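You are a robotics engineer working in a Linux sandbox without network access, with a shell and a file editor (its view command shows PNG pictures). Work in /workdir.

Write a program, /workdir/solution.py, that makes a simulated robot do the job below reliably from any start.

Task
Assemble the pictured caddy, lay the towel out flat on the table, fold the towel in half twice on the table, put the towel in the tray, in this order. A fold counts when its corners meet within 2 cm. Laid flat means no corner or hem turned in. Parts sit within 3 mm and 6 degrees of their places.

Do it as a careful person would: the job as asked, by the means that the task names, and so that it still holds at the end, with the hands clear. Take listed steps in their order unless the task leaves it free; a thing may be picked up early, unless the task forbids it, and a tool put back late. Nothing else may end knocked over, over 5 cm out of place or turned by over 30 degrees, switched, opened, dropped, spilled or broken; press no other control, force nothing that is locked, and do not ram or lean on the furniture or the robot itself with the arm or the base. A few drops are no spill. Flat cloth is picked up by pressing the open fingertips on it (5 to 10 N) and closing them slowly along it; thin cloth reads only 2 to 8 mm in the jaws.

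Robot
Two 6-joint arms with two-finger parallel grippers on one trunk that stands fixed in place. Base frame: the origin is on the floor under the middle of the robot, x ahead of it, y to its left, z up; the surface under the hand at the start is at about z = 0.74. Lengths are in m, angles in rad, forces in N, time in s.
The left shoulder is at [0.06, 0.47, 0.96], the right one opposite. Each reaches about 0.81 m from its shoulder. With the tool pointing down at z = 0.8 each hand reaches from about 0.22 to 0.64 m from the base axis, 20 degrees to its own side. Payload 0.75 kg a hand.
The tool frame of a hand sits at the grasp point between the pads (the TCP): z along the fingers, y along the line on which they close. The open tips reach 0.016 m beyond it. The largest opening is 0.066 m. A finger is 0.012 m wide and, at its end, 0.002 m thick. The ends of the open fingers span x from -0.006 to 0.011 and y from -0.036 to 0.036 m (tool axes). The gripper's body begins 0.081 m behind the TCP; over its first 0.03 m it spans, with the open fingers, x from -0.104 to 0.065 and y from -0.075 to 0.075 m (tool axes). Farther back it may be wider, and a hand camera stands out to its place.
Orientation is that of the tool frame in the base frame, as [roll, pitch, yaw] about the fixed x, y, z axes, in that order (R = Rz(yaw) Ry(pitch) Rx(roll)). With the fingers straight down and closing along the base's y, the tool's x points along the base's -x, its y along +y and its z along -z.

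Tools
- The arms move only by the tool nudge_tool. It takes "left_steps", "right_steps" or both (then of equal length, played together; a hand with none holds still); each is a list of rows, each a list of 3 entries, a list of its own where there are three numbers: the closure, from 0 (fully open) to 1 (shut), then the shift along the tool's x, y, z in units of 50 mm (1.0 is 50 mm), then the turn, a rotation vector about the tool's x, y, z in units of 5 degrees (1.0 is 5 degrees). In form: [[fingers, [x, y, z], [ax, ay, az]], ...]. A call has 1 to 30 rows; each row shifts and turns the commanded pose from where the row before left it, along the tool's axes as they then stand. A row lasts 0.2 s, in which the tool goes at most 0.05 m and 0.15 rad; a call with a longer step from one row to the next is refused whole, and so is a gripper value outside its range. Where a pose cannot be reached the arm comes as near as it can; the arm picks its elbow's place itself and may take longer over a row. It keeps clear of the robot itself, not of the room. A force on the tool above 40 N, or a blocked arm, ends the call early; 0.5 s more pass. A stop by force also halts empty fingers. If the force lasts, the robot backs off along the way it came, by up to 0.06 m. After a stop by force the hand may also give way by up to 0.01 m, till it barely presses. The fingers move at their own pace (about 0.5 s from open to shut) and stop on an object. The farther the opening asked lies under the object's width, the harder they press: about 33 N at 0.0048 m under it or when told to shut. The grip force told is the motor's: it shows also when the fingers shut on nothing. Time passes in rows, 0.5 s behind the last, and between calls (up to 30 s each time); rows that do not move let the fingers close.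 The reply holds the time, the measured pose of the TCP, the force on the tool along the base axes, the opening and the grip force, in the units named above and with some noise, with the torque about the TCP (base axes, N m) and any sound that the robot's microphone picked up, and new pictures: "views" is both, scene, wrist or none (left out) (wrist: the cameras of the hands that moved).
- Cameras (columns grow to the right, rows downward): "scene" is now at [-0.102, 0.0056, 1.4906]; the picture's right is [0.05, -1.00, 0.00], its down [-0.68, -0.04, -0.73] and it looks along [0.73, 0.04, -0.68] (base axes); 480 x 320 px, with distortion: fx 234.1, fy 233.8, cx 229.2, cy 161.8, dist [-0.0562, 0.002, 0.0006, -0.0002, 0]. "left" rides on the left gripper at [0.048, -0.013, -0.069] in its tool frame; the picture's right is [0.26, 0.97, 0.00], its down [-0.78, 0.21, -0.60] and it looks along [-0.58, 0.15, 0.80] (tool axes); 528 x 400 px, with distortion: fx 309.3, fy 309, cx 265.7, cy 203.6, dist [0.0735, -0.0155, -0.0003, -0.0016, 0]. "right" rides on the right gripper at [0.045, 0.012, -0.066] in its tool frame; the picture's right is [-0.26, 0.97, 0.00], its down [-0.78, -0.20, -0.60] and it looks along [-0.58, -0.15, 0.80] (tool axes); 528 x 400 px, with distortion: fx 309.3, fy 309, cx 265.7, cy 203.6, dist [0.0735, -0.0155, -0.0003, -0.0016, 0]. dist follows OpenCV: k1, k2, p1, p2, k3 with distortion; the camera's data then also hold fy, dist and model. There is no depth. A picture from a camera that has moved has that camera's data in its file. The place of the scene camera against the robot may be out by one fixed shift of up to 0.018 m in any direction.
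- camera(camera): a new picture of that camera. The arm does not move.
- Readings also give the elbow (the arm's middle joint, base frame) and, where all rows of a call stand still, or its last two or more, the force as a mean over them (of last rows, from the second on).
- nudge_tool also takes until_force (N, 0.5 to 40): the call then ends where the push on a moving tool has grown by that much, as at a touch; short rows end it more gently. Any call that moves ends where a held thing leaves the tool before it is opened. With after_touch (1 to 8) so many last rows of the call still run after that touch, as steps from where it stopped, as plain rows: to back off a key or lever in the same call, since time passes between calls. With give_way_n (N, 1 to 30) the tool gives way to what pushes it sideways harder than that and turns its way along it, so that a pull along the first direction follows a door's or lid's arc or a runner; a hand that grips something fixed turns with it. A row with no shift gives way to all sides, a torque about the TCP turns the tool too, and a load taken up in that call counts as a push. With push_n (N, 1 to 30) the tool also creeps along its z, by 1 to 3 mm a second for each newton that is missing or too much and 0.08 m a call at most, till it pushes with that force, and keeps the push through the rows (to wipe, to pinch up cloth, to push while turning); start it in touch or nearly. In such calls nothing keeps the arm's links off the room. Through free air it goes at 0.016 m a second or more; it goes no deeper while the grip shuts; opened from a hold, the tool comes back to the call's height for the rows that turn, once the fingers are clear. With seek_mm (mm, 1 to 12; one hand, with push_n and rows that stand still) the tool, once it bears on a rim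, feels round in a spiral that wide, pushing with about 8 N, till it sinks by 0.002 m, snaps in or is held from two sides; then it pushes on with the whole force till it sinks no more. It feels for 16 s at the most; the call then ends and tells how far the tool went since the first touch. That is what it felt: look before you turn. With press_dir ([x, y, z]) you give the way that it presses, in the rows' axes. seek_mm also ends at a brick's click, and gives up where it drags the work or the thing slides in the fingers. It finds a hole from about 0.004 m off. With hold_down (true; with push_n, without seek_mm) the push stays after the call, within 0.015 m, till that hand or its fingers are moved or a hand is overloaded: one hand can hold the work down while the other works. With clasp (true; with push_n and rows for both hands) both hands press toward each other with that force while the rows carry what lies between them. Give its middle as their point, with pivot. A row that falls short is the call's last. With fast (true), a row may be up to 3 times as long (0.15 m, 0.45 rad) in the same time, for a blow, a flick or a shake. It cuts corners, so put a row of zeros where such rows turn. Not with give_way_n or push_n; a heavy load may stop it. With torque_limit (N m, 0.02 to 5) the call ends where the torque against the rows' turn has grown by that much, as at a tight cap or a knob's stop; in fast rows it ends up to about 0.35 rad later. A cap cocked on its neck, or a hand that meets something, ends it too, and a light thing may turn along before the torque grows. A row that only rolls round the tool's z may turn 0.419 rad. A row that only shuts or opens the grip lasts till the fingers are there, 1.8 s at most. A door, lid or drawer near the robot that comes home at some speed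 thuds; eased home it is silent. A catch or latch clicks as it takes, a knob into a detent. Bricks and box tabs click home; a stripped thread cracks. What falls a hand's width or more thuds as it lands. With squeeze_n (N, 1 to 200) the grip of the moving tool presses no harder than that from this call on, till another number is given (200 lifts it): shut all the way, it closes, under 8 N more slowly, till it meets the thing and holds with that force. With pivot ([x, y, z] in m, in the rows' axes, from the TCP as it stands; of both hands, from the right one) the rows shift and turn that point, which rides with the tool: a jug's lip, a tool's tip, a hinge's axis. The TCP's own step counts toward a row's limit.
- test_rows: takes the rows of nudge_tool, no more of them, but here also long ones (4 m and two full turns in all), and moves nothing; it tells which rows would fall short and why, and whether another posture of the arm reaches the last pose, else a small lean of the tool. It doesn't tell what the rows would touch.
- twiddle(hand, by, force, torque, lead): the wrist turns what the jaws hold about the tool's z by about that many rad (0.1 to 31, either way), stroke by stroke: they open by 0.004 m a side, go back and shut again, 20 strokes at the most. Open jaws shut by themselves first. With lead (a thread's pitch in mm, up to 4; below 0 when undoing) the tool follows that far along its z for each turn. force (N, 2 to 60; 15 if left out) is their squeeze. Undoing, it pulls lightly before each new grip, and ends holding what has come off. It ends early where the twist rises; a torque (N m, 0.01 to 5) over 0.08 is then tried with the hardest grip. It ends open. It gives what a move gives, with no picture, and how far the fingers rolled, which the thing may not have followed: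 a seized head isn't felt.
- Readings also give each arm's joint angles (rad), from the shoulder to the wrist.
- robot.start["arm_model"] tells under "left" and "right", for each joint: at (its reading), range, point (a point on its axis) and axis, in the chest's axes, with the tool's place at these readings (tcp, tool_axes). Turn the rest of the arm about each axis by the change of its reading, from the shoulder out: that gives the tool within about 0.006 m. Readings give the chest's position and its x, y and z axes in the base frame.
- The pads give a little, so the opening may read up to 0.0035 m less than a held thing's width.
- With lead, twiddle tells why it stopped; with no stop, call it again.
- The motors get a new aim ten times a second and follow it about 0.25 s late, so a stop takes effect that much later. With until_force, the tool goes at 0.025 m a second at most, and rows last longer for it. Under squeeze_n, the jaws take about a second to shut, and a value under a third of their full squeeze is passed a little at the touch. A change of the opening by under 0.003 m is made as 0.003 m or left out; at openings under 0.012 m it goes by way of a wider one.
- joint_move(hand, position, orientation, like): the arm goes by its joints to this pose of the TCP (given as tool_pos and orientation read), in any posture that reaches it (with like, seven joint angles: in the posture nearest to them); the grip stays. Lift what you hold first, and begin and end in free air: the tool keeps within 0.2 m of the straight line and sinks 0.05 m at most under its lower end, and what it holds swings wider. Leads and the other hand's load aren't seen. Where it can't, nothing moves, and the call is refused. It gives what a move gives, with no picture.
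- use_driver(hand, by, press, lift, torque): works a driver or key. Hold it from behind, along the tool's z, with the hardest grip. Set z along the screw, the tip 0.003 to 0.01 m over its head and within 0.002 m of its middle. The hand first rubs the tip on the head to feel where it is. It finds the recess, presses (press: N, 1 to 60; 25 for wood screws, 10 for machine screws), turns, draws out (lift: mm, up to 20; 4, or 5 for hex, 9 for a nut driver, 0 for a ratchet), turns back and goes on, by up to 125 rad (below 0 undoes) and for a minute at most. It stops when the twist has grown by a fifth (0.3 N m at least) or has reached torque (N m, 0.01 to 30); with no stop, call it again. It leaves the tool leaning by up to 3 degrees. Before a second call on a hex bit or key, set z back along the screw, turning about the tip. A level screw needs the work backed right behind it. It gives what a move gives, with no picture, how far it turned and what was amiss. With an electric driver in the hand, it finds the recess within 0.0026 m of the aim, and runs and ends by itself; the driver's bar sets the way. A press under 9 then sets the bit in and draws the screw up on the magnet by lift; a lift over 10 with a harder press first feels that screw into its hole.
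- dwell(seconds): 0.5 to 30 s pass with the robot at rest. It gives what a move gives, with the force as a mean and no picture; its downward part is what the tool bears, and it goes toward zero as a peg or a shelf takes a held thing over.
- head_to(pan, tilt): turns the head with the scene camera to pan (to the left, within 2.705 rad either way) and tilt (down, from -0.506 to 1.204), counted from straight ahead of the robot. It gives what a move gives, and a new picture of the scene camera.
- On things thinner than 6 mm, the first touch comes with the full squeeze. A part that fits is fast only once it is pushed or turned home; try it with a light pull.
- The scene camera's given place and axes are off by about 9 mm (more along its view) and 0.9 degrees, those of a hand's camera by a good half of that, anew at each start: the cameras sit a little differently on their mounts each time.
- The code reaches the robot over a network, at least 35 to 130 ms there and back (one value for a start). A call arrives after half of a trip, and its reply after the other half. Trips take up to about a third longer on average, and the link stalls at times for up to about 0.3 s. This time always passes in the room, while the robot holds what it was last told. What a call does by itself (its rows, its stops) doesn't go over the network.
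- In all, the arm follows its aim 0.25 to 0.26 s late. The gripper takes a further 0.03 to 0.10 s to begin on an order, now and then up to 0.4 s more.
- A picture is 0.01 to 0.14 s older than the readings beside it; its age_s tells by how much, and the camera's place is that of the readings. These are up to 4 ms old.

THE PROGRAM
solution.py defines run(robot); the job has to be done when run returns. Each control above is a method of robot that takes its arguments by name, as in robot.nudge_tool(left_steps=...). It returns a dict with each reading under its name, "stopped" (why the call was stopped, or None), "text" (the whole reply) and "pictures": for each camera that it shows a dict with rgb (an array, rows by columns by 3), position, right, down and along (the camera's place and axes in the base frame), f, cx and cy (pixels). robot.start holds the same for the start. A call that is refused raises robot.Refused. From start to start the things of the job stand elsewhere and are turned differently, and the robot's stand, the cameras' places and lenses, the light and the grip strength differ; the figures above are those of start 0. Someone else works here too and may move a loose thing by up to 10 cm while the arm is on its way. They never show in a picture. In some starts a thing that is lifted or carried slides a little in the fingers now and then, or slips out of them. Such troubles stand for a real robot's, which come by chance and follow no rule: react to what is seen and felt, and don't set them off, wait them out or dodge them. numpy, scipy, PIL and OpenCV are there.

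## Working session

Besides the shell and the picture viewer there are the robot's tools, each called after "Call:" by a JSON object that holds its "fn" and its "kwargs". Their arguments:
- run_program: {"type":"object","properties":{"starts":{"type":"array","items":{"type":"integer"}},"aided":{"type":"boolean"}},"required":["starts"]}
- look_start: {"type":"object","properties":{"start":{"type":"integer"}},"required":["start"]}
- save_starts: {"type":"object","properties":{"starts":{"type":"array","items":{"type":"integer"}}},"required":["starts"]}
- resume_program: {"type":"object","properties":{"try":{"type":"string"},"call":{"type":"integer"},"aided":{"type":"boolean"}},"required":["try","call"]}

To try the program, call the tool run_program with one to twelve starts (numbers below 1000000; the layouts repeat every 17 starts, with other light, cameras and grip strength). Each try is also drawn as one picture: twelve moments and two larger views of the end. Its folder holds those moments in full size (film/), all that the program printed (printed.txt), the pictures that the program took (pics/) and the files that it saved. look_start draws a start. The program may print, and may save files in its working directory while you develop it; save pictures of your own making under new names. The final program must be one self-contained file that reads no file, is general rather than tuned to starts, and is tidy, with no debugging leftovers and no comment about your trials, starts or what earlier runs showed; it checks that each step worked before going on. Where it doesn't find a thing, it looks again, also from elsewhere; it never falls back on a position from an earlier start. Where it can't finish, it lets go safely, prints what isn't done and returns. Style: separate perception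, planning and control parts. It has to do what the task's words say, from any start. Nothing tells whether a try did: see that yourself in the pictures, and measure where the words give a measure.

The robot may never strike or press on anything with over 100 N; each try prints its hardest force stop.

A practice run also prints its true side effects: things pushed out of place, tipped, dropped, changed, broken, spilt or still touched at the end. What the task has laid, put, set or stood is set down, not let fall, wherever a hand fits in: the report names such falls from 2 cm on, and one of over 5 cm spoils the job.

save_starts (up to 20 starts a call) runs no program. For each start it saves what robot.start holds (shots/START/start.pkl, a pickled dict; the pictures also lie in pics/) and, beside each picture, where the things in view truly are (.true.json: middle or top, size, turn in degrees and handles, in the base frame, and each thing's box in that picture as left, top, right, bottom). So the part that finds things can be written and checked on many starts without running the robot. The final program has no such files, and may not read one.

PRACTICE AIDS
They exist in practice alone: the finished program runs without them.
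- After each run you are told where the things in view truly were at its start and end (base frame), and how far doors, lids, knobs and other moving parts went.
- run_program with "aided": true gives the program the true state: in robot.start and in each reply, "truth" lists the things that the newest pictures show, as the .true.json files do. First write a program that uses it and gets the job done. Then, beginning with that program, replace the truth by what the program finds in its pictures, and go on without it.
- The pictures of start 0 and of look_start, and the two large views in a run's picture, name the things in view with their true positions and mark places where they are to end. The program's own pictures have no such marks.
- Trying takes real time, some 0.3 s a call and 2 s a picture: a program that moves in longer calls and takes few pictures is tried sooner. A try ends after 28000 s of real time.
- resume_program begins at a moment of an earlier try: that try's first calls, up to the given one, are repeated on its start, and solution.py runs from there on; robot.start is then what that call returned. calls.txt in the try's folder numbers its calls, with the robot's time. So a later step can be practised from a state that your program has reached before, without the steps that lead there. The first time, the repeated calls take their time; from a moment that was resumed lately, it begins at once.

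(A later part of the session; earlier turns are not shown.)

View /workdir/view/a.png

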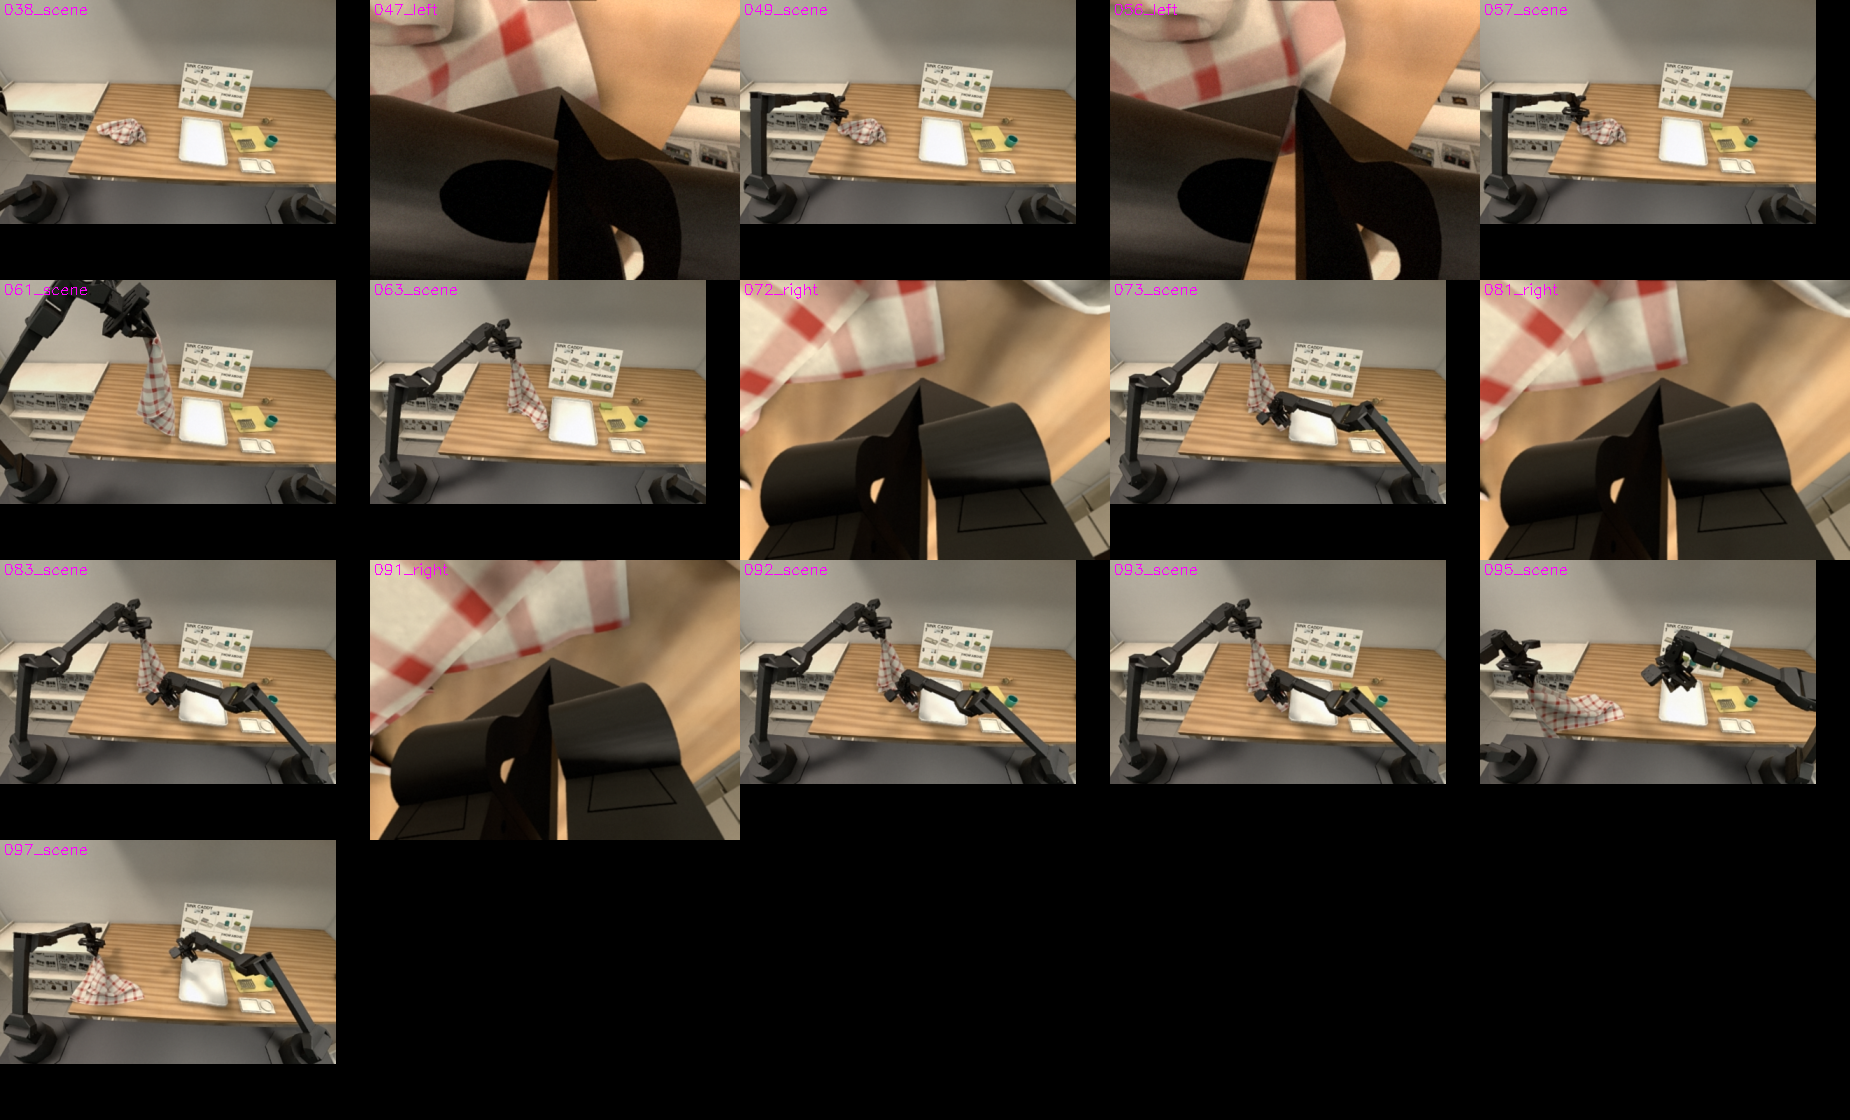

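```bash
cd /workdir && ls && wc -l src/* dev/*.py dev/exp/* && cat src/00_head.py src/10_geometry.py
```

```text
dev
pics
runs
shots
solution.py
src
start0
view
    19 src/00_head.py
   169 src/10_geometry.py
   358 src/20_fit.py
   127 src/22_things.py
    54 src/30_planning.py
   193 src/40_control.py
    47 src/50_task.py
    28 dev/an1.py
     6 dev/an1c.py
    34 dev/an2.py
    25 dev/an3.py
    24 dev/an4.py
     9 dev/build.py
    15 dev/col.py
    44 dev/d.py
    58 dev/fing.py
    40 dev/fing2.py
    86 dev/fit0.py
    49 dev/fit1.py
    52 dev/fit2.py
    34 dev/g.py
     8 dev/last.py
   979 dev/lib.py
    14 dev/mont.py
    17 dev/t.py
    15 dev/t2.py
    14 dev/t3.py
    59 dev/tw.py
    40 dev/wrap.py
   110 dev/x.py
    16 dev/exp/cal1.py
    24 dev/exp/t1.py
  2767 total
"""Assemble the sink caddy, lay the towel flat, fold it twice and put it in the tray.

The program has five parts: geometry, perception, planning, control and the task itself.
All poses are 4 x 4 matrices in the base frame; lengths are in m, angles in rad.
"""
import itertools

import cv2
import numpy as np
from scipy.spatial.transform import Rotation

TABLE = 0.74        # height of the table top
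FINGER_TIP = 0.016  # from the TCP to the ends of the fingers
OPENING = 0.066     # largest opening of a gripper
UP = np.array([0.0, 0.0, 1.0])


class Failure(Exception):
    """A step of the job did not work."""
# ======================================================================================
# Geometry: poses and the kinematics of the arms
# ======================================================================================

def unit(vector):
    vector = np.asarray(vector, float)
    return vector / np.maximum(np.linalg.norm(vector, axis=-1, keepdims=True), 1e-12)


def length(vector):
    return float(np.linalg.norm(vector))


def wrap(angle, period=2 * np.pi):
    return (angle + period / 2) % period - period / 2


def heading(angle):
    return np.array([np.cos(angle), np.sin(angle), 0.0])


def bearing(vector):
    return float(np.arctan2(vector[1], vector[0]))


def point(xy, z):
    return np.array([xy[0], xy[1], z], float)


def rot_y(angle):
    c, s = np.cos(angle), np.sin(angle)
    return np.array([[c, 0, s], [0, 1, 0], [-s, 0, c]])


def rot_z(angle):
    c, s = np.cos(angle), np.sin(angle)
    return np.array([[c, -s, 0], [s, c, 0], [0, 0, 1]])


def turn(vector):
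    return cv2.Rodrigues(np.array(vector, float))[0]


def turn_vector(rotation):
    return cv2.Rodrigues(np.ascontiguousarray(rotation))[0].ravel()


def pose(rotation=np.eye(3), position=(0, 0, 0)):
    matrix = np.eye(4)
    matrix[:3, :3], matrix[:3, 3] = rotation, position
    return matrix


def small_pose(values):
    """The pose for a rotation vector followed by a shift."""
    return pose(turn(values[:3]), values[3:])


def inverse(frame):
    return pose(frame[:3, :3].T, -frame[:3, :3].T @ frame[:3, 3])


def apply(frame, points):
    return np.asarray(points, float) @ frame[:3, :3].T + frame[:3, 3]


def shifted(frame, shift):
    return pose(frame[:3, :3], frame[:3, 3] + shift)


def separation(a, b):
    """Distance and angle between two poses."""
    return length(a[:3, 3] - b[:3, 3]), length(turn_vector(a[:3, :3].T @ b[:3, :3]))


def blend(a, b, share):
    rotation = a[:3, :3] @ turn(share * turn_vector(a[:3, :3].T @ b[:3, :3]))
    return pose(rotation, a[:3, 3] + share * (b[:3, 3] - a[:3, 3]))


def pointing_down(yaw, lean=0.0, toward=0.0):
    """Tool rotation with the fingers down, closing across the heading `yaw`; the fingers are
    then tipped by `lean` to point toward the heading `toward`."""
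    return turn(lean * heading(toward - np.pi / 2)) @ rot_z(yaw) @ np.diag([-1.0, 1.0, -1.0])


UPPER_ARM = np.array([0.06, 0.0, 0.3])
FOREARM = 0.3
WRIST_TO_TCP = 0.1997
JOINT_LOW = np.array([-3.0, -1.78, 0.06, -2.95, -1.78, -2.98])
JOINT_HIGH = np.array([3.0, 1.19, 3.07, 2.95, 2.16, 2.98])
FULL_STRETCH = 0.602  # longest distance from shoulder to wrist that is used


def links(joints):
    """Rotations of the upper arm, forearm and tool; places of the elbow, wrist and TCP."""
    upper = rot_z(joints[0]) @ rot_y(joints[1])
    fore = upper @ rot_y(joints[2])
    tool = fore @ rot_z(joints[3]) @ rot_y(joints[4]) @ rot_z(joints[5])
    elbow = upper @ UPPER_ARM
    wrist = elbow + FOREARM * fore[:, 2]
    return (upper, fore, tool), (elbow, wrist, wrist + WRIST_TO_TCP * tool[:, 2])


def forward(joints):
    """The tool's pose, seen from the shoulder."""
    rotations, places = links(joints)
    return pose(rotations[2], places[2])


def backward(tool, near=None, stretch=FULL_STRETCH):
    """Joint angles for a tool pose seen from the shoulder, or None if it is too far."""
    wrist = tool[:3, 3] - WRIST_TO_TCP * tool[:3, 2]
    span, upper = length(wrist), length(UPPER_ARM)
    if not 0.12 < span < stretch:
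        return None
    waist, slope = bearing(wrist), np.arccos(wrist[2] / span)
    shoulder = (slope - np.arccos((upper**2 + span**2 - FOREARM**2) / (2 * upper * span))
                - np.arctan2(UPPER_ARM[0], UPPER_ARM[2]))
    fore = slope + np.arccos((FOREARM**2 + span**2 - upper**2) / (2 * FOREARM * span))
    m = (rot_z(waist) @ rot_y(fore)).T @ tool[:3, :3]
    joints = np.array([waist, shoulder, fore - shoulder, np.arctan2(m[1, 2], m[0, 2]),
                       np.arccos(np.clip(m[2, 2], -1, 1)), np.arctan2(m[2, 1], -m[2, 0])])
    if near is None:
        return joints
    flipped = joints * [1, 1, 1, 1, -1, 1] + [0, 0, 0, np.pi, 0, np.pi]
    return near + min((wrap(q - near) for q in (joints, flipped)), key=length)


def joint_axes(joints):
    """Each joint's axis and a point on it, seen from the shoulder."""
    (upper, fore, tool), (elbow, wrist, _) = links(joints)
    axes = [UP, upper[:, 1], upper[:, 1], fore[:, 2], (fore @ rot_z(joints[3]))[:, 1], tool[:, 2]]
    return np.array(axes), np.array([np.zeros(3), np.zeros(3), elbow, wrist, wrist, wrist])


class Unknown:
    """Some numbers that are estimated from pictures, expected within `spread` of zero."""

    def __init__(self, *spread):
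        self.spread = np.array(spread, float)
        self.value = np.zeros(len(spread))


class ArmModel:
    """Where an arm's tool and camera truly are for given readings of its joints."""

    def __init__(self, side):
        self.shoulder = pose(position=(0.06, 0.47 if side == "left" else -0.47, 0.96))
        self.offsets = Unknown(0.01, 0.04, 0.04, 0.08, 0.05, 0.05)
        self.stand = Unknown(0.02, 0.02, 0.02, 0.006, 0.006, 0.012)
        self.mount = Unknown(0.01, 0.01, 0.008, 0.006, 0.006, 0.012)
        self.unknowns = [self.offsets, self.stand, self.mount]

    def base(self):
        return self.shoulder @ small_pose(self.stand.value)

    def tool(self, joints):
        return self.base() @ forward(joints + self.offsets.value)

    def solve(self, tool, near=None):
        """Joint readings that bring the tool to this pose, or None if there are none."""
        offsets = self.offsets.value
        joints = backward(inverse(self.base()) @ tool, None if near is None else near + offsets)
        if joints is None:
            return None
        joints = joints - offsets
        usable = ((joints > JOINT_LOW) & (joints < JOINT_HIGH)).all()
        return joints if usable and length(links(joints)[1][1]) < FULL_STRETCH else None
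```

```bash
cd /workdir && cat src/30_planning.py src/40_control.py src/50_task.py
```

```text
# ======================================================================================
# Planning: postures from which to look and to grasp
# ======================================================================================

def resting_posture(side):
    """Folded back over the arm's own stand, out of the scene camera's view of the work."""
    return np.array([0.45 if side == "left" else -0.6, -0.75, 1.85, 0.0, 1.75, 0.0])


def gaze(eye_in_tool, eye, target, roll):
    """A tool pose whose camera stands at `eye` and shows the target in the part of its picture
    that the fingers leave free. With roll 0 the fingers close across the base's x axis."""
    sight = unit(eye_in_tool[:3, :3] @ [0.0, -0.33, 1.0])
    start = pointing_down(roll)
    wanted = unit(np.asarray(target) - eye)
    axis = np.cross(start @ sight, wanted)
    rotation = turn(unit(axis) * np.arctan2(length(axis), start @ sight @ wanted)) @ start
    return pose(rotation, eye - rotation @ eye_in_tool[:3, 3])


def comfortable(joints):
    """Whether a posture exists and keeps the wrist away from its singular and end positions."""
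    return joints is not None and joints[4] > 0.3 and abs(joints[3]) < 1.5 and abs(joints[5]) < 2.7


def survey_postures(model, eye_in_tool, targets, low, high, count):
    """Postures, as different as can be, that look at the targets from within a box."""
    random = np.random.default_rng(0)
    found = []
    for attempt in range(1500):
        which = attempt % len(targets)
        eye = random.uniform(low, high)
        sight = targets[which] - eye
        tool = gaze(eye_in_tool, eye, targets[which], random.uniform(-2.4, 2.4))
        joints = model.solve(tool)
        steep = -sight[2] > 0.6 * length(sight)
        if comfortable(joints) and abs(joints[5]) < 1.7 and steep and tool[2, 2] < -0.5:
            found.append((which, joints))
    chosen = []
    for turn_number in range(count):
        options = [q for which, q in found if which == turn_number % len(targets)] or [q for _, q in found]
        if not options:
            raise Failure("no posture from which to look")
        weights = np.array([1.5, 1.5, 1.5, 1.0, 1.0, 0.6])
        chosen.append(max(options, key=lambda q: min((length((q - c) * weights) for c in chosen), default=0)))
    return chosen


def shortest_tour(start, postures):
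    """The postures in an order that always goes on to the nearest."""
    postures, tour = list(postures), [start]
    while postures:
        tour.append(postures.pop(int(np.argmin([length(q - tour[-1]) for q in postures]))))
    return tour[1:]
# ======================================================================================
# Control: moving the soft arms exactly, gripping, taking pictures
# ======================================================================================

ROW_TIME = 0.2
FRICTION = np.array([3.3, 17.0, 9.0, 3.5, 4.3, 4.5]) * 1e-3    # how far each joint trails its command
COMPLIANCE = np.array([3.0, 3.4, 1.5, 5.0, 5.0, 5.0]) * 1e-3   # rad that a joint gives per N m


def sag(joints, force):
    """How far the joints give under the arm's weight and a force on the tool."""
    axes, pivots = joint_axes(joints)
    (_, _, tool), (elbow, wrist, tcp) = links(joints)
    loads = [(elbow / 2, -7.8 * UP, 2), ((elbow + wrist) / 2, -8.8 * UP, 3),
             (wrist + 0.08 * tool[:, 2], -7.8 * UP, 6), (tcp, force, 6)]
    torques = np.zeros(6)
    for place, load, carried_by in loads:
        torques[:carried_by] += (np.cross(place - pivots, load) * axes).sum(1)[:carried_by]
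    return COMPLIANCE * torques


class Motion:
    """A planned run of one arm: for each row the joint angles, opening and force of pressing."""

    def __init__(self, arm):
        self.arm = arm
        self.steps = [(arm.joints, arm.opening, arm.press)]

    @property
    def tool(self):
        return self.arm.model.tool(self.steps[-1][0])

    def add(self, path, opening=None, press=None):
        _, old_opening, old_press = self.steps[-1]
        opening = old_opening if opening is None else opening
        press = old_press if press is None else press
        for share, joints in zip(np.linspace(0, 1, len(path) + 1)[1:], path):
            self.steps.append((joints, old_opening + share * (opening - old_opening),
                               old_press + share * (press - old_press)))
        return self

    def rows_to(self, target, speed):
        distance, angle = separation(self.tool, target)
        return max(1, int(np.ceil(max(distance / speed, angle / 0.6) / ROW_TIME)))

    def line(self, target, speed=0.15, rows=None, **changes):
        """Goes on to a pose along a straight line."""
        start, path = self.tool, [self.steps[-1][0]]
        rows = rows or self.rows_to(target, speed)
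        for share in np.linspace(0, 1, rows + 1)[1:]:
            joints = self.arm.model.solve(blend(start, target, share), path[-1])
            if joints is None:
                raise Failure(f"the {self.arm.side} arm cannot reach {target[:3, 3].round(2)}")
            path.append(joints)
        return self.add(path[1:], **changes)

    def shift(self, shift, speed=0.15, **options):
        return self.line(shifted(self.tool, shift), speed, **options)

    def swing(self, joints, speed=0.2, **changes):
        """Goes on to a posture by turning all joints evenly."""
        start = self.steps[-1][0]
        tools = [forward(q) for q in np.linspace(start, joints, 9)]
        distance, angle = np.sum([separation(a, b) for a, b in zip(tools, tools[1:])], 0)
        rows = int(np.ceil(max(distance / speed, angle / 0.6, np.abs(joints - start).max() / 0.9, 0.01) / ROW_TIME))
        return self.add(np.linspace(start, joints, rows + 1)[1:], **changes)

    def wait(self, rows, **changes):
        return self.add([self.steps[-1][0]] * rows, **changes)

    def commands(self):
        """Poses to command, which lead the planned ones by the joints' friction and sag."""
        arm, lead, commands = self.arm, np.zeros(6), []
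        for (before, _, _), (joints, opening, press) in zip(self.steps, self.steps[1:]):
            step = joints - before
            lead = FRICTION * np.clip(step / 5e-4, -1, 1)
            commands.append((arm.model.shoulder @ forward(joints + lead - sag(joints, press * UP)), opening))
        return commands


class Arm:
    """One arm with its gripper and camera."""

    def __init__(self, rig, side):
        self.rig, self.side = rig, side
        self.model = ArmModel(side)
        self.camera = Camera(rig.reading["pictures"][side], self.model, self.joints, self.width)
        self.opening, self.press = OPENING, 0.0
        self.command = None

    def read(self, name):
        return np.array(self.rig.reading[f"{self.side}_{name}"], float)

    @property
    def joints(self):
        stated = pose(Rotation.from_euler("xyz", self.read("orientation")).as_matrix(), self.read("tool_pos"))
        angles = self.read("joint angles")[[0, 1, 3, 4, 5, 6]]
        if self.side == "left":
            angles *= [-1, 1, 1, -1, 1, -1]
        exact = backward(inverse(self.model.shoulder) @ stated, angles, 0.605)
        return angles if exact is None or np.abs(exact - angles).max() > 0.05 else exact

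    @property
    def tool(self):
        return self.model.tool(self.joints)

    @property
    def width(self):
        return float(self.read("grip_width"))

    def plan(self):
        return Motion(self)

    def take_over(self):
        """Makes the commanded pose known by commanding the pose at which the arm stands."""
        joints = self.joints
        self.command = self.model.shoulder @ forward(joints - sag(joints, 0 * UP))
        angles = Rotation.from_matrix(self.command[:3, :3]).as_euler("xyz")
        self.rig.call("joint_move", hand=self.side, position=self.command[:3, 3].tolist(),
                      orientation=angles.tolist())

    def row(self, command, opening):
        step = inverse(self.command) @ command
        rotation = turn_vector(step[:3, :3])
        self.command = self.command @ pose(turn(rotation), step[:3, 3])
        return [float(np.clip(1 - opening / OPENING, 0, 1)), (step[:3, 3] / 0.05).tolist(),
                (rotation / np.radians(5)).tolist()]

    def settle(self, target, tolerance=0.0007):
        """Corrects what is left of the way to a pose."""
        for _ in range(3):
            distance, angle = separation(self.tool, target)
            if distance < tolerance and angle < 15 * tolerance:
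                return
            self.rig.play(self.plan().line(target, 0.05))

    def view(self, picture):
        return View(self.camera, picture, self.joints, self.width)

    def look(self):
        return self.view(self.rig.call("camera", camera=self.side)["pictures"][self.side])


class Rig:
    """The robot: both arms and the scene camera."""

    def __init__(self, robot):
        self.robot = robot
        self.reading = dict(robot.start)
        self.camera = Camera(self.reading["pictures"]["scene"])
        self.left, self.right = Arm(self, "left"), Arm(self, "right")

    def call(self, tool, **arguments):
        try:
            reply = getattr(self.robot, tool)(**arguments)
        except self.robot.Refused as refusal:
            raise Failure(f"{tool} was refused: {refusal}") from refusal
        self.reading.update(reply)
        return reply

    def look(self):
        return View(self.camera, self.call("camera", camera="scene")["pictures"]["scene"])

    def play(self, *motions, look=False, **options):
        """Runs the motions of one or both arms together; with `look`, returns their views."""
        count = max(len(motion.steps) for motion in motions)
        tracks = []
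        for motion in motions:
            if motion.arm.command is None:
                motion.arm.take_over()
            commands = motion.wait(count + 1 - len(motion.steps)).commands()
            tracks.append(commands[:-1] + commands[-2:-1] * 2 + commands[-1:])
        rows = {motion.arm: [] for motion in motions}
        for aims in zip(*tracks):
            starts = [arm.command for arm in rows]
            gaps = np.array([separation(start, aim) for start, (aim, _) in zip(starts, aims)])
            parts = max(1, int(np.ceil((gaps / [0.049, 0.147]).max())))
            for part in range(1, parts + 1):
                for arm, start, (aim, opening) in zip(rows, starts, aims):
                    rows[arm].append(arm.row(blend(start, aim, part / parts), opening))
        for motion in motions:
            _, motion.arm.opening, motion.arm.press = motion.steps[-1]
        total = len(rows[motions[0].arm])
        for first in range(0, total, 30):
            steps = {f"{arm.side}_steps": own[first:first + 30] for arm, own in rows.items()}
            if look and first + 30 >= total:
                options["views"] = "wrist"
            reply = self.call("nudge_tool", **steps, **options)
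            if reply["stopped"]:
                for arm in rows:
                    arm.command, arm.press = None, 0.0
                raise Failure(f"a move was stopped: {reply['stopped']}")
        return [arm.view(reply["pictures"][arm.side]) for arm in rows] if look else None
# ======================================================================================
# The task: getting to know the robot and the table
# ======================================================================================

class Workplace:
    """What is known about the table, and the means to learn it."""

    def __init__(self, rig):
        self.rig = rig
        self.tray = self.near_edge = self.left_edge = None

    def rest(self, *arms, **changes):
        self.rig.play(*[arm.plan().swing(resting_posture(arm.side), **changes) for arm in arms])

    def survey(self, arm, targets, low, high, count):
        postures = survey_postures(arm.model, arm.camera.pose(), targets, low, high, count)
        views = [self.rig.play(arm.plan().swing(q), look=True)[0] for q in shortest_tour(arm.joints, postures)]
        self.rest(arm)
        return views

    def calibrate(self):
        """Learns the errors of both arms and all cameras from pictures of the fingers, the tray
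        and the table's edges."""
        rig, fingers = self.rig, []
        for arm in (rig.left, rig.right):
            view = arm.look()
            fingers += [Finger(view, 1), Finger(view, -1)]
            fit([view], fingers[-2:], [40, 30, 20, 12, 6, 4, 3], calibrate=[arm.model.mount])
        self.rest(rig.left, rig.right)
        overview = rig.look()
        tray = spot_tray([overview])
        near, left = spot_table_edges([overview])
        middle, corner = tray.place, np.array([near.place[0] + 0.05, left.place[1] - 0.05, TABLE])
        views = self.survey(rig.left, [middle + [0, 0.03, 0], corner, middle + [-0.08, 0.08, 0]],
                            (0.22, middle[1] + 0.05, 0.99), (0.6, 0.45, 1.2), 9)
        views += self.survey(rig.right, [middle, middle + [-0.08, -0.25, 0], middle + [-0.05, -0.12, 0]],
                             (0.25, middle[1] - 0.45, 0.99), (0.6, middle[1] + 0.05, 1.2), 9)
        models = rig.left.model, rig.right.model
        unknowns = [unknown for model in models for unknown in model.unknowns]
        fit(views, [tray], [48, 40, 28], calibrate=[u for model in models for u in (model.offsets, model.stand)])
        fit(views, [tray] + fingers, [18, 10, 6], calibrate=unknowns)
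        near, left = spot_table_edges(views)
        fit(views, [tray, near, left] + fingers, [14, 9, 6, 4, 3, 2, 2], calibrate=unknowns)
        fit([overview], [tray.fixed(), left.fixed()], [12, 8, 5], calibrate=[rig.camera.mount])
        fit([overview], [tray.fixed(), left.fixed(), near.fixed()], [3, 2, 2], calibrate=[rig.camera.mount])
        self.tray, self.near_edge, self.left_edge = tray, near, left
        return views
```

```bash
cd /workdir && cat dev/build.py dev/wrap.py dev/tw.py dev/exp/t1.py dev/last.py dev/d.py
```

```text
# build.py final  -> solution.py from src/ ; build.py NAME -> library + dev/exp/NAME.py (dev wrapper)
import sys,glob
src=[open(f).read().strip('\n') for f in sorted(glob.glob('/workdir/src/*.py'))]
lib='\n\n\n'.join(src)+'\n'
open('/workdir/dev/lib.py','w').write(lib)
if len(sys.argv)>1:
    if sys.argv[1]=='final': open('/workdir/solution.py','w').write(lib)
    else:
        open('/workdir/solution.py','w').write(lib+'\n\n'+open('/workdir/dev/wrap.py').read()+'\n'+open('/workdir/dev/tw.py').read()+'\n'+open(f'/workdir/dev/exp/{sys.argv[1]}.py').read())
import pickle, time, traceback, os
np.set_printoptions(precision=4,suppress=True,linewidth=200)
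NOTE=[]
def note(*a):
    with open('notes.txt','a') as f: print(*a,file=f)
class Log:
    def __init__(s,robot):
        s.r=robot; s.Refused=robot.Refused; s.start=robot.start; s.n=0; s.truth={}; s.f=open('log.pkl','wb'); s.put('start',{},robot.start)
    def put(s,n,k,r):
        pickle.dump((n,k,r),s.f); s.f.flush()
        for t in r.get('truth',[]): s.truth[t['name']]=t
    def __getattr__(s,n):
        def f(**k):
            t=time.time(); r=getattr(s.r,n)(**k); r['wall']=time.time()-t; s.n+=1; s.put(n,k,r); return r
        return f
def guarded(fn):
    def run(robot):
        cv2.setNumThreads(1); t=time.time()
        try: fn(Log(robot))
        except Exception: note(traceback.format_exc()); print('EXC',traceback.format_exc()[-300:])
        note('wall',round(time.time()-t),'cpu',round(time.process_time()))
    return run
def setup(robot,rest=True):
    rig=Rig(robot); w=Workplace(rig); key='/workdir/dev/cache/%s.pkl'%os.getcwd().split('start')[-1]
    U=rig.left.model.unknowns+rig.right.model.unknowns+[rig.camera.mount]
    if os.path.exists(key):
        vals,poses,w.toMine=pickle.load(open(key,'rb'))
        for u,v in zip(U,vals): u.value[:]=v
        w.tray,w.near_edge,w.left_edge=[Body(s,p) for s,p in zip((TRAY,TABLE_EDGE,TABLE_EDGE),poses)]
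        if rest: w.rest(rig.left,rig.right)
    else:
        w.calibrate(); B=(w.tray,w.near_edge,w.left_edge); note('cal',[round(b.support,2) for b in B])
        R=rot_z(w.near_edge.yaw-np.pi); w.toMine=np.eye(4)
        if 'tray' in robot.truth: w.toMine=pose(R,w.tray.place-R@point(robot.truth['tray']['centre'],TABLE))
        pickle.dump(([u.value for u in U],[b.pose() for b in B],w.toMine),open(key,'wb'))
    return rig,w
def corners(w,tag=''):
    w.rig.look(); t=w.rig.robot.truth['towel']; c=apply(w.toMine,t['own_corners'])
    note(tag,'#',w.rig.robot.n,'t',w.rig.reading['t'],'corners',c.round(3).tolist(),'open',t.get('lies_open'),'top',t['top_z'],'sides',np.linalg.norm(c-np.roll(c,-1,0),axis=1).round(3))
    return c
TIPS=np.array([[-0.003,0,FINGER_TIP],[0.009,0,FINGER_TIP]])
def tip_pose(xy,R,z=TABLE):
    t=TIPS@R.T; return pose(R,point(np.array(xy[:2])-t.mean(0)[:2],z-t[:,2].min()))
def tip(arm): return apply(arm.tool,TIPS).mean(0)
def pinch_pose(arm,xy,axis,near=None,leans=(0,.1,.2,.3,.4,.5,.6,.7,.8),z=TABLE):
    best=None
    for lean in leans:
        for yaw in (axis+np.pi/2,axis-np.pi/2):
            for tw in (yaw,yaw+np.pi):
                T=tip_pose(xy,pointing_down(yaw,lean,tw),z); q=arm.model.solve(T); q2=arm.model.solve(shifted(T,.07*UP))
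                if comfortable(q) and comfortable(q2):
                    c=lean+.15*abs(q[5])+8*max(0,length(links(q)[1][1])-.575)
                    if best is None or c<best[0]: best=(c,T)
    if best is None: raise Failure(f'no pinch pose {xy} {axis}')
    return best[1]
def goto(arm,T,m=None,speed=.2,**k):
    q=arm.model.solve(T)
    if q is None: raise Failure(f'unreachable {T[:3,3]}')
    return (m or arm.plan()).swing(q,speed,**k)
def pinch(jobs,op=.03,press=7,n=5,lift=.03,tag=''):
    rig=jobs[0][0].rig
    rig.play(*[goto(a,shifted(T,.07*UP),opening=op).line(shifted(T,.012*UP),.1) for a,T in jobs])
    for a,T in jobs:
        e=(a.tool[:3,3]-T[:3,3]-.012*UP)*1000; a.settle(shifted(T,.012*UP),.0015); note(' hover err',e.round(1),((a.tool[:3,3]-T[:3,3]-.012*UP)*1000).round(1),a.read('ft_force'))
    rig.play(*[a.plan().line(T,.03).wait(2,press=press) for a,T in jobs])
    for a,T in jobs: note(' down',((a.tool[:3,3]-T[:3,3])*1000).round(1),a.read('ft_force'))
    rig.play(*[a.plan().wait(n,opening=0).wait(2) for a,T in jobs])
    for a,T in jobs: note(' shut',((a.tool[:3,3]-T[:3,3])*1000).round(1),a.read('ft_force'),a.width)
    rig.play(*[a.plan().wait(1,press=0).shift(lift*UP,.1) for a,T in jobs],look=True)
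    for a,T in jobs: note(tag,a.side,'width',a.width,'tip',tip(a))
    return all(a.width>.0006 for a,T in jobs)
def carry_pose(arm,p,ref,lo=0.,stretch=.585):
    # fingertip at p, yaw like ref (a rotation), leaning outward as much as needed
    yaw=bearing(-ref[:3,0]+0*UP) if False else bearing(ref[:3,1])-np.pi/2; rad=bearing(np.array(p)-arm.model.shoulder[:3,3])
    for st in (stretch,.6):
      for lean in np.arange(lo,1.9,.05):
        R=pointing_down(yaw,lean,rad); T=pose(R,np.array(p)-R@TIPS.mean(0)); q=arm.model.solve(T)
        if q is not None and length(links(q)[1][1])<st and q[4]>.25: return T
    raise Failure(f'no carry pose {arm.side} {p}')
def carry(arm,pts,ref,speed=.15,rows=None,lo=0.,m=None):
    m=m or arm.plan()
    for i,p in enumerate(pts):
        p0=apply(m.tool,TIPS).mean(0); n=rows[i] if rows else max(1,int(np.ceil(length(p-p0)/speed/ROW_TIME)))
        T0=m.tool; T1=carry_pose(arm,p,ref,lo); path=[m.steps[-1][0]]
        for s in np.linspace(0,1,n+1)[1:]:
            R=blend(T0,T1,s)[:3,:3]; pp=p0+s*(np.array(p)-p0); q=None
            for extra in np.arange(0,1,.04):
                R2=turn(extra*heading(bearing(pp-arm.model.shoulder[:3,3])-np.pi/2))@R; q=arm.model.solve(pose(R2,pp-R2@TIPS.mean(0)),path[-1])
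                if q is not None: break
            if q is None: raise Failure(f'carry {arm.side} {pp}')
            path.append(q)
        m.add(path[1:])
    return m
def carry2(L,R,pl,pr,refl,refr,speed=.15,lo=(0,0)):
    a=[tip(L)]+list(pl); b=[tip(R)]+list(pr)
    rows=[max(2,int(np.ceil(max(length(np.array(a[i+1])-a[i]),length(np.array(b[i+1])-b[i]))/speed/ROW_TIME))) for i in range(len(pl))]
    L.rig.play(carry(L,pl,refl,rows=rows,lo=lo[0]),carry(R,pr,refr,rows=rows,lo=lo[1]))
def free_right(w):
    return apply(w.tray.pose(),outline(.155,.12,0))[:,1].max()+.015
@guarded
def run(robot):
    rig,w=setup(robot); L,R=rig.left,rig.right; y0=free_right(w); xn=w.near_edge.place[0]
    c=corners(w,'start'); mid=apply(w.toMine,robot.truth['towel']['centre'])
    k=max(range(4),key=lambda i:length((c[i]-mid)[:2])-10*(c[i,2]-.741)); d=unit(point(mid-c[k],0)); note('corner',k)
    for op,inset in ((.03,.012),(.045,.02),(.045,.035)):
        TL=pinch_pose(L,c[k]+d*inset,bearing(d))
        if pinch([(L,TL)],op,tag=f'A {op} {inset}'): break
        c=corners(w,'miss')
    c=corners(w,'lifted')
    p=np.array([xn+.07,y0+.08,TABLE]); top=p+[0,0,.56]
    rig.play(carry(L,[tip(L)+[0,0,.15],top],TL).wait(5)); c=corners(w,'hung'); o=(k+2)%4
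    h=tip(L)[2]-c[o,2]
    rig.play(carry(L,[p+[0,0,h+.01],p+[.12,.03,h-.05],p+[.26,.08,h-.18]],TL,.12)); c=corners(w,'trail')
    d=unit(point(tip(L)-c[o],0))
    for op,inset in ((.03,.012),(.045,.02),(.045,.035)):
        TR=pinch_pose(R,c[o]+d*inset,bearing(d))
        if pinch([(R,TR)],op,tag=f'C {op} {inset}'): break
        c=corners(w,'miss')
    c=corners(w,'both')
    ym=y0+.22; D=.515/2
    ref=pose(pointing_down(np.pi/2)) 
    carry2(L,R,[[.42,ym+.1,1.12],[xn+.03,ym+D,1.04]],[[.34,ym-D,1.0],[xn+.03,ym-D,1.04]],TL,TR); c=corners(w,'stretched'); note(L.read('ft_force'),R.read('ft_force'),L.width,R.width)
    carry2(L,R,[[xn+.03,ym+D,1.0],[xn+.16,ym+D,.94],[xn+.33,ym+D,.80]],[[xn+.03,ym-D,1.0],[xn+.16,ym-D,.94],[xn+.33,ym-D,.80]],TL,TR); c=corners(w,'laid'); note(L.width,R.width)
import sys,glob,os
from g import *
run=sys.argv[1] if len(sys.argv)>1 and sys.argv[1]!='-' else sorted(os.listdir('/workdir/runs'))[-1]
if not os.path.isdir('/workdir/runs/'+run): run=os.path.basename(glob.glob(f'/workdir/runs/{run}*')[0])
fs=[f for f in sorted(glob.glob(f'/workdir/runs/{run}/pics/*.png')) if not os.path.basename(f).startswith('000')]
cols=int(sys.argv[2]) if len(sys.argv)>2 else 4; sc=float(sys.argv[3]) if len(sys.argv)>3 else .8
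if len(sys.argv)>4: fs=eval('fs'+sys.argv[4])
mont(fs,'/workdir/view/a.png',cols,sc); print(run,len(fs))
from lib import *
import pickle,glob,json,time,os,sys
from mont import mont
np.set_printoptions(precision=3,suppress=True,linewidth=200)
def readlog(run):
    p=glob.glob(f'/workdir/runs/{run}*/log.pkl') if not os.path.isdir(f'/workdir/runs/{run}') else [f'/workdir/runs/{run}/log.pkl']
    f=open(p[0],'rb'); L=[]
    while True:
        try: L.append(pickle.load(f))
        except Exception: break
    return L[0] if isinstance(L[0],list) else L
class Rb: pass
def load(run):
    L=readlog(run); r=Rb(); r.start=L[0][2]; rig=Rig(r); V={'scene':[],'left':[],'right':[]}; T={}
    for i,(n,k,rep) in enumerate(L):
        rig.reading.update(rep); T={**T,**{t['name']:t for t in rep.get('truth',[])}}
        for c,p in rep.get('pictures',{}).items():
            v=View(rig.camera,p) if c=='scene' else getattr(rig,c).view(p); v.call=i; v.truth=T; V[c].append(v)
    return rig,V,T
def bgr(v,sc=1,mask=False):
    im=np.ascontiguousarray(v.rgb[...,::-1]).copy()
    if mask: im[~v.clear]=im[~v.clear]//2+np.uint8([70,0,0])
    return cv2.resize(im,None,fx=sc,fy=sc,interpolation=cv2.INTER_CUBIC)
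def dots(im,uv,col=(0,0,255),sc=1,r=1.):
    for u in uv:
        if abs(u).max()<3000: cv2.circle(im,tuple(np.round(((u+.5)*sc-.5)*16).astype(int)),int(r*16),col,-1,cv2.LINE_AA,4)
    return im
def show(v,matches,sc=1,mask=True):
    im=bgr(v,sc,mask)
    for e in matches:
        if e.view is v and len(e.points):
            ok=(abs(e.residuals())<1.3)&(e.weights>0); uv=v.camera.project(apply(e.relative(),e.points))
            dots(im,uv[ok],(0,200,0),sc); dots(im,uv[~ok],(0,0,255),sc)
    return im
def tpose(t,off=0):
    return pose(rot_z(np.radians(t['yaw'])+off),point(t['centre'],t['foot_top_z'][0]))
def crop(v,P,half,sc):
    u=v.project(np.array(P,float)); M=np.float32([[sc,0,(half-u[0]+.5)*sc-.5],[0,sc,(half-u[1]+.5)*sc-.5]])
    return cv2.warpAffine(bgr(v),M,(int(2*half*sc),)*2,flags=cv2.INTER_CUBIC),lambda uv:uv@M[:,:2].T+M[:,2]
def bestviews(views,P,n,r=.03):
    sc=[]
    for v in views:
        uv=v.project(np.array(P)+circle(r,0)); sc.append(lookup(v.clear,uv).mean()**4/length(v.eye()-P))
    return [views[i] for i in np.argsort(sc)[::-1][:n]]
```

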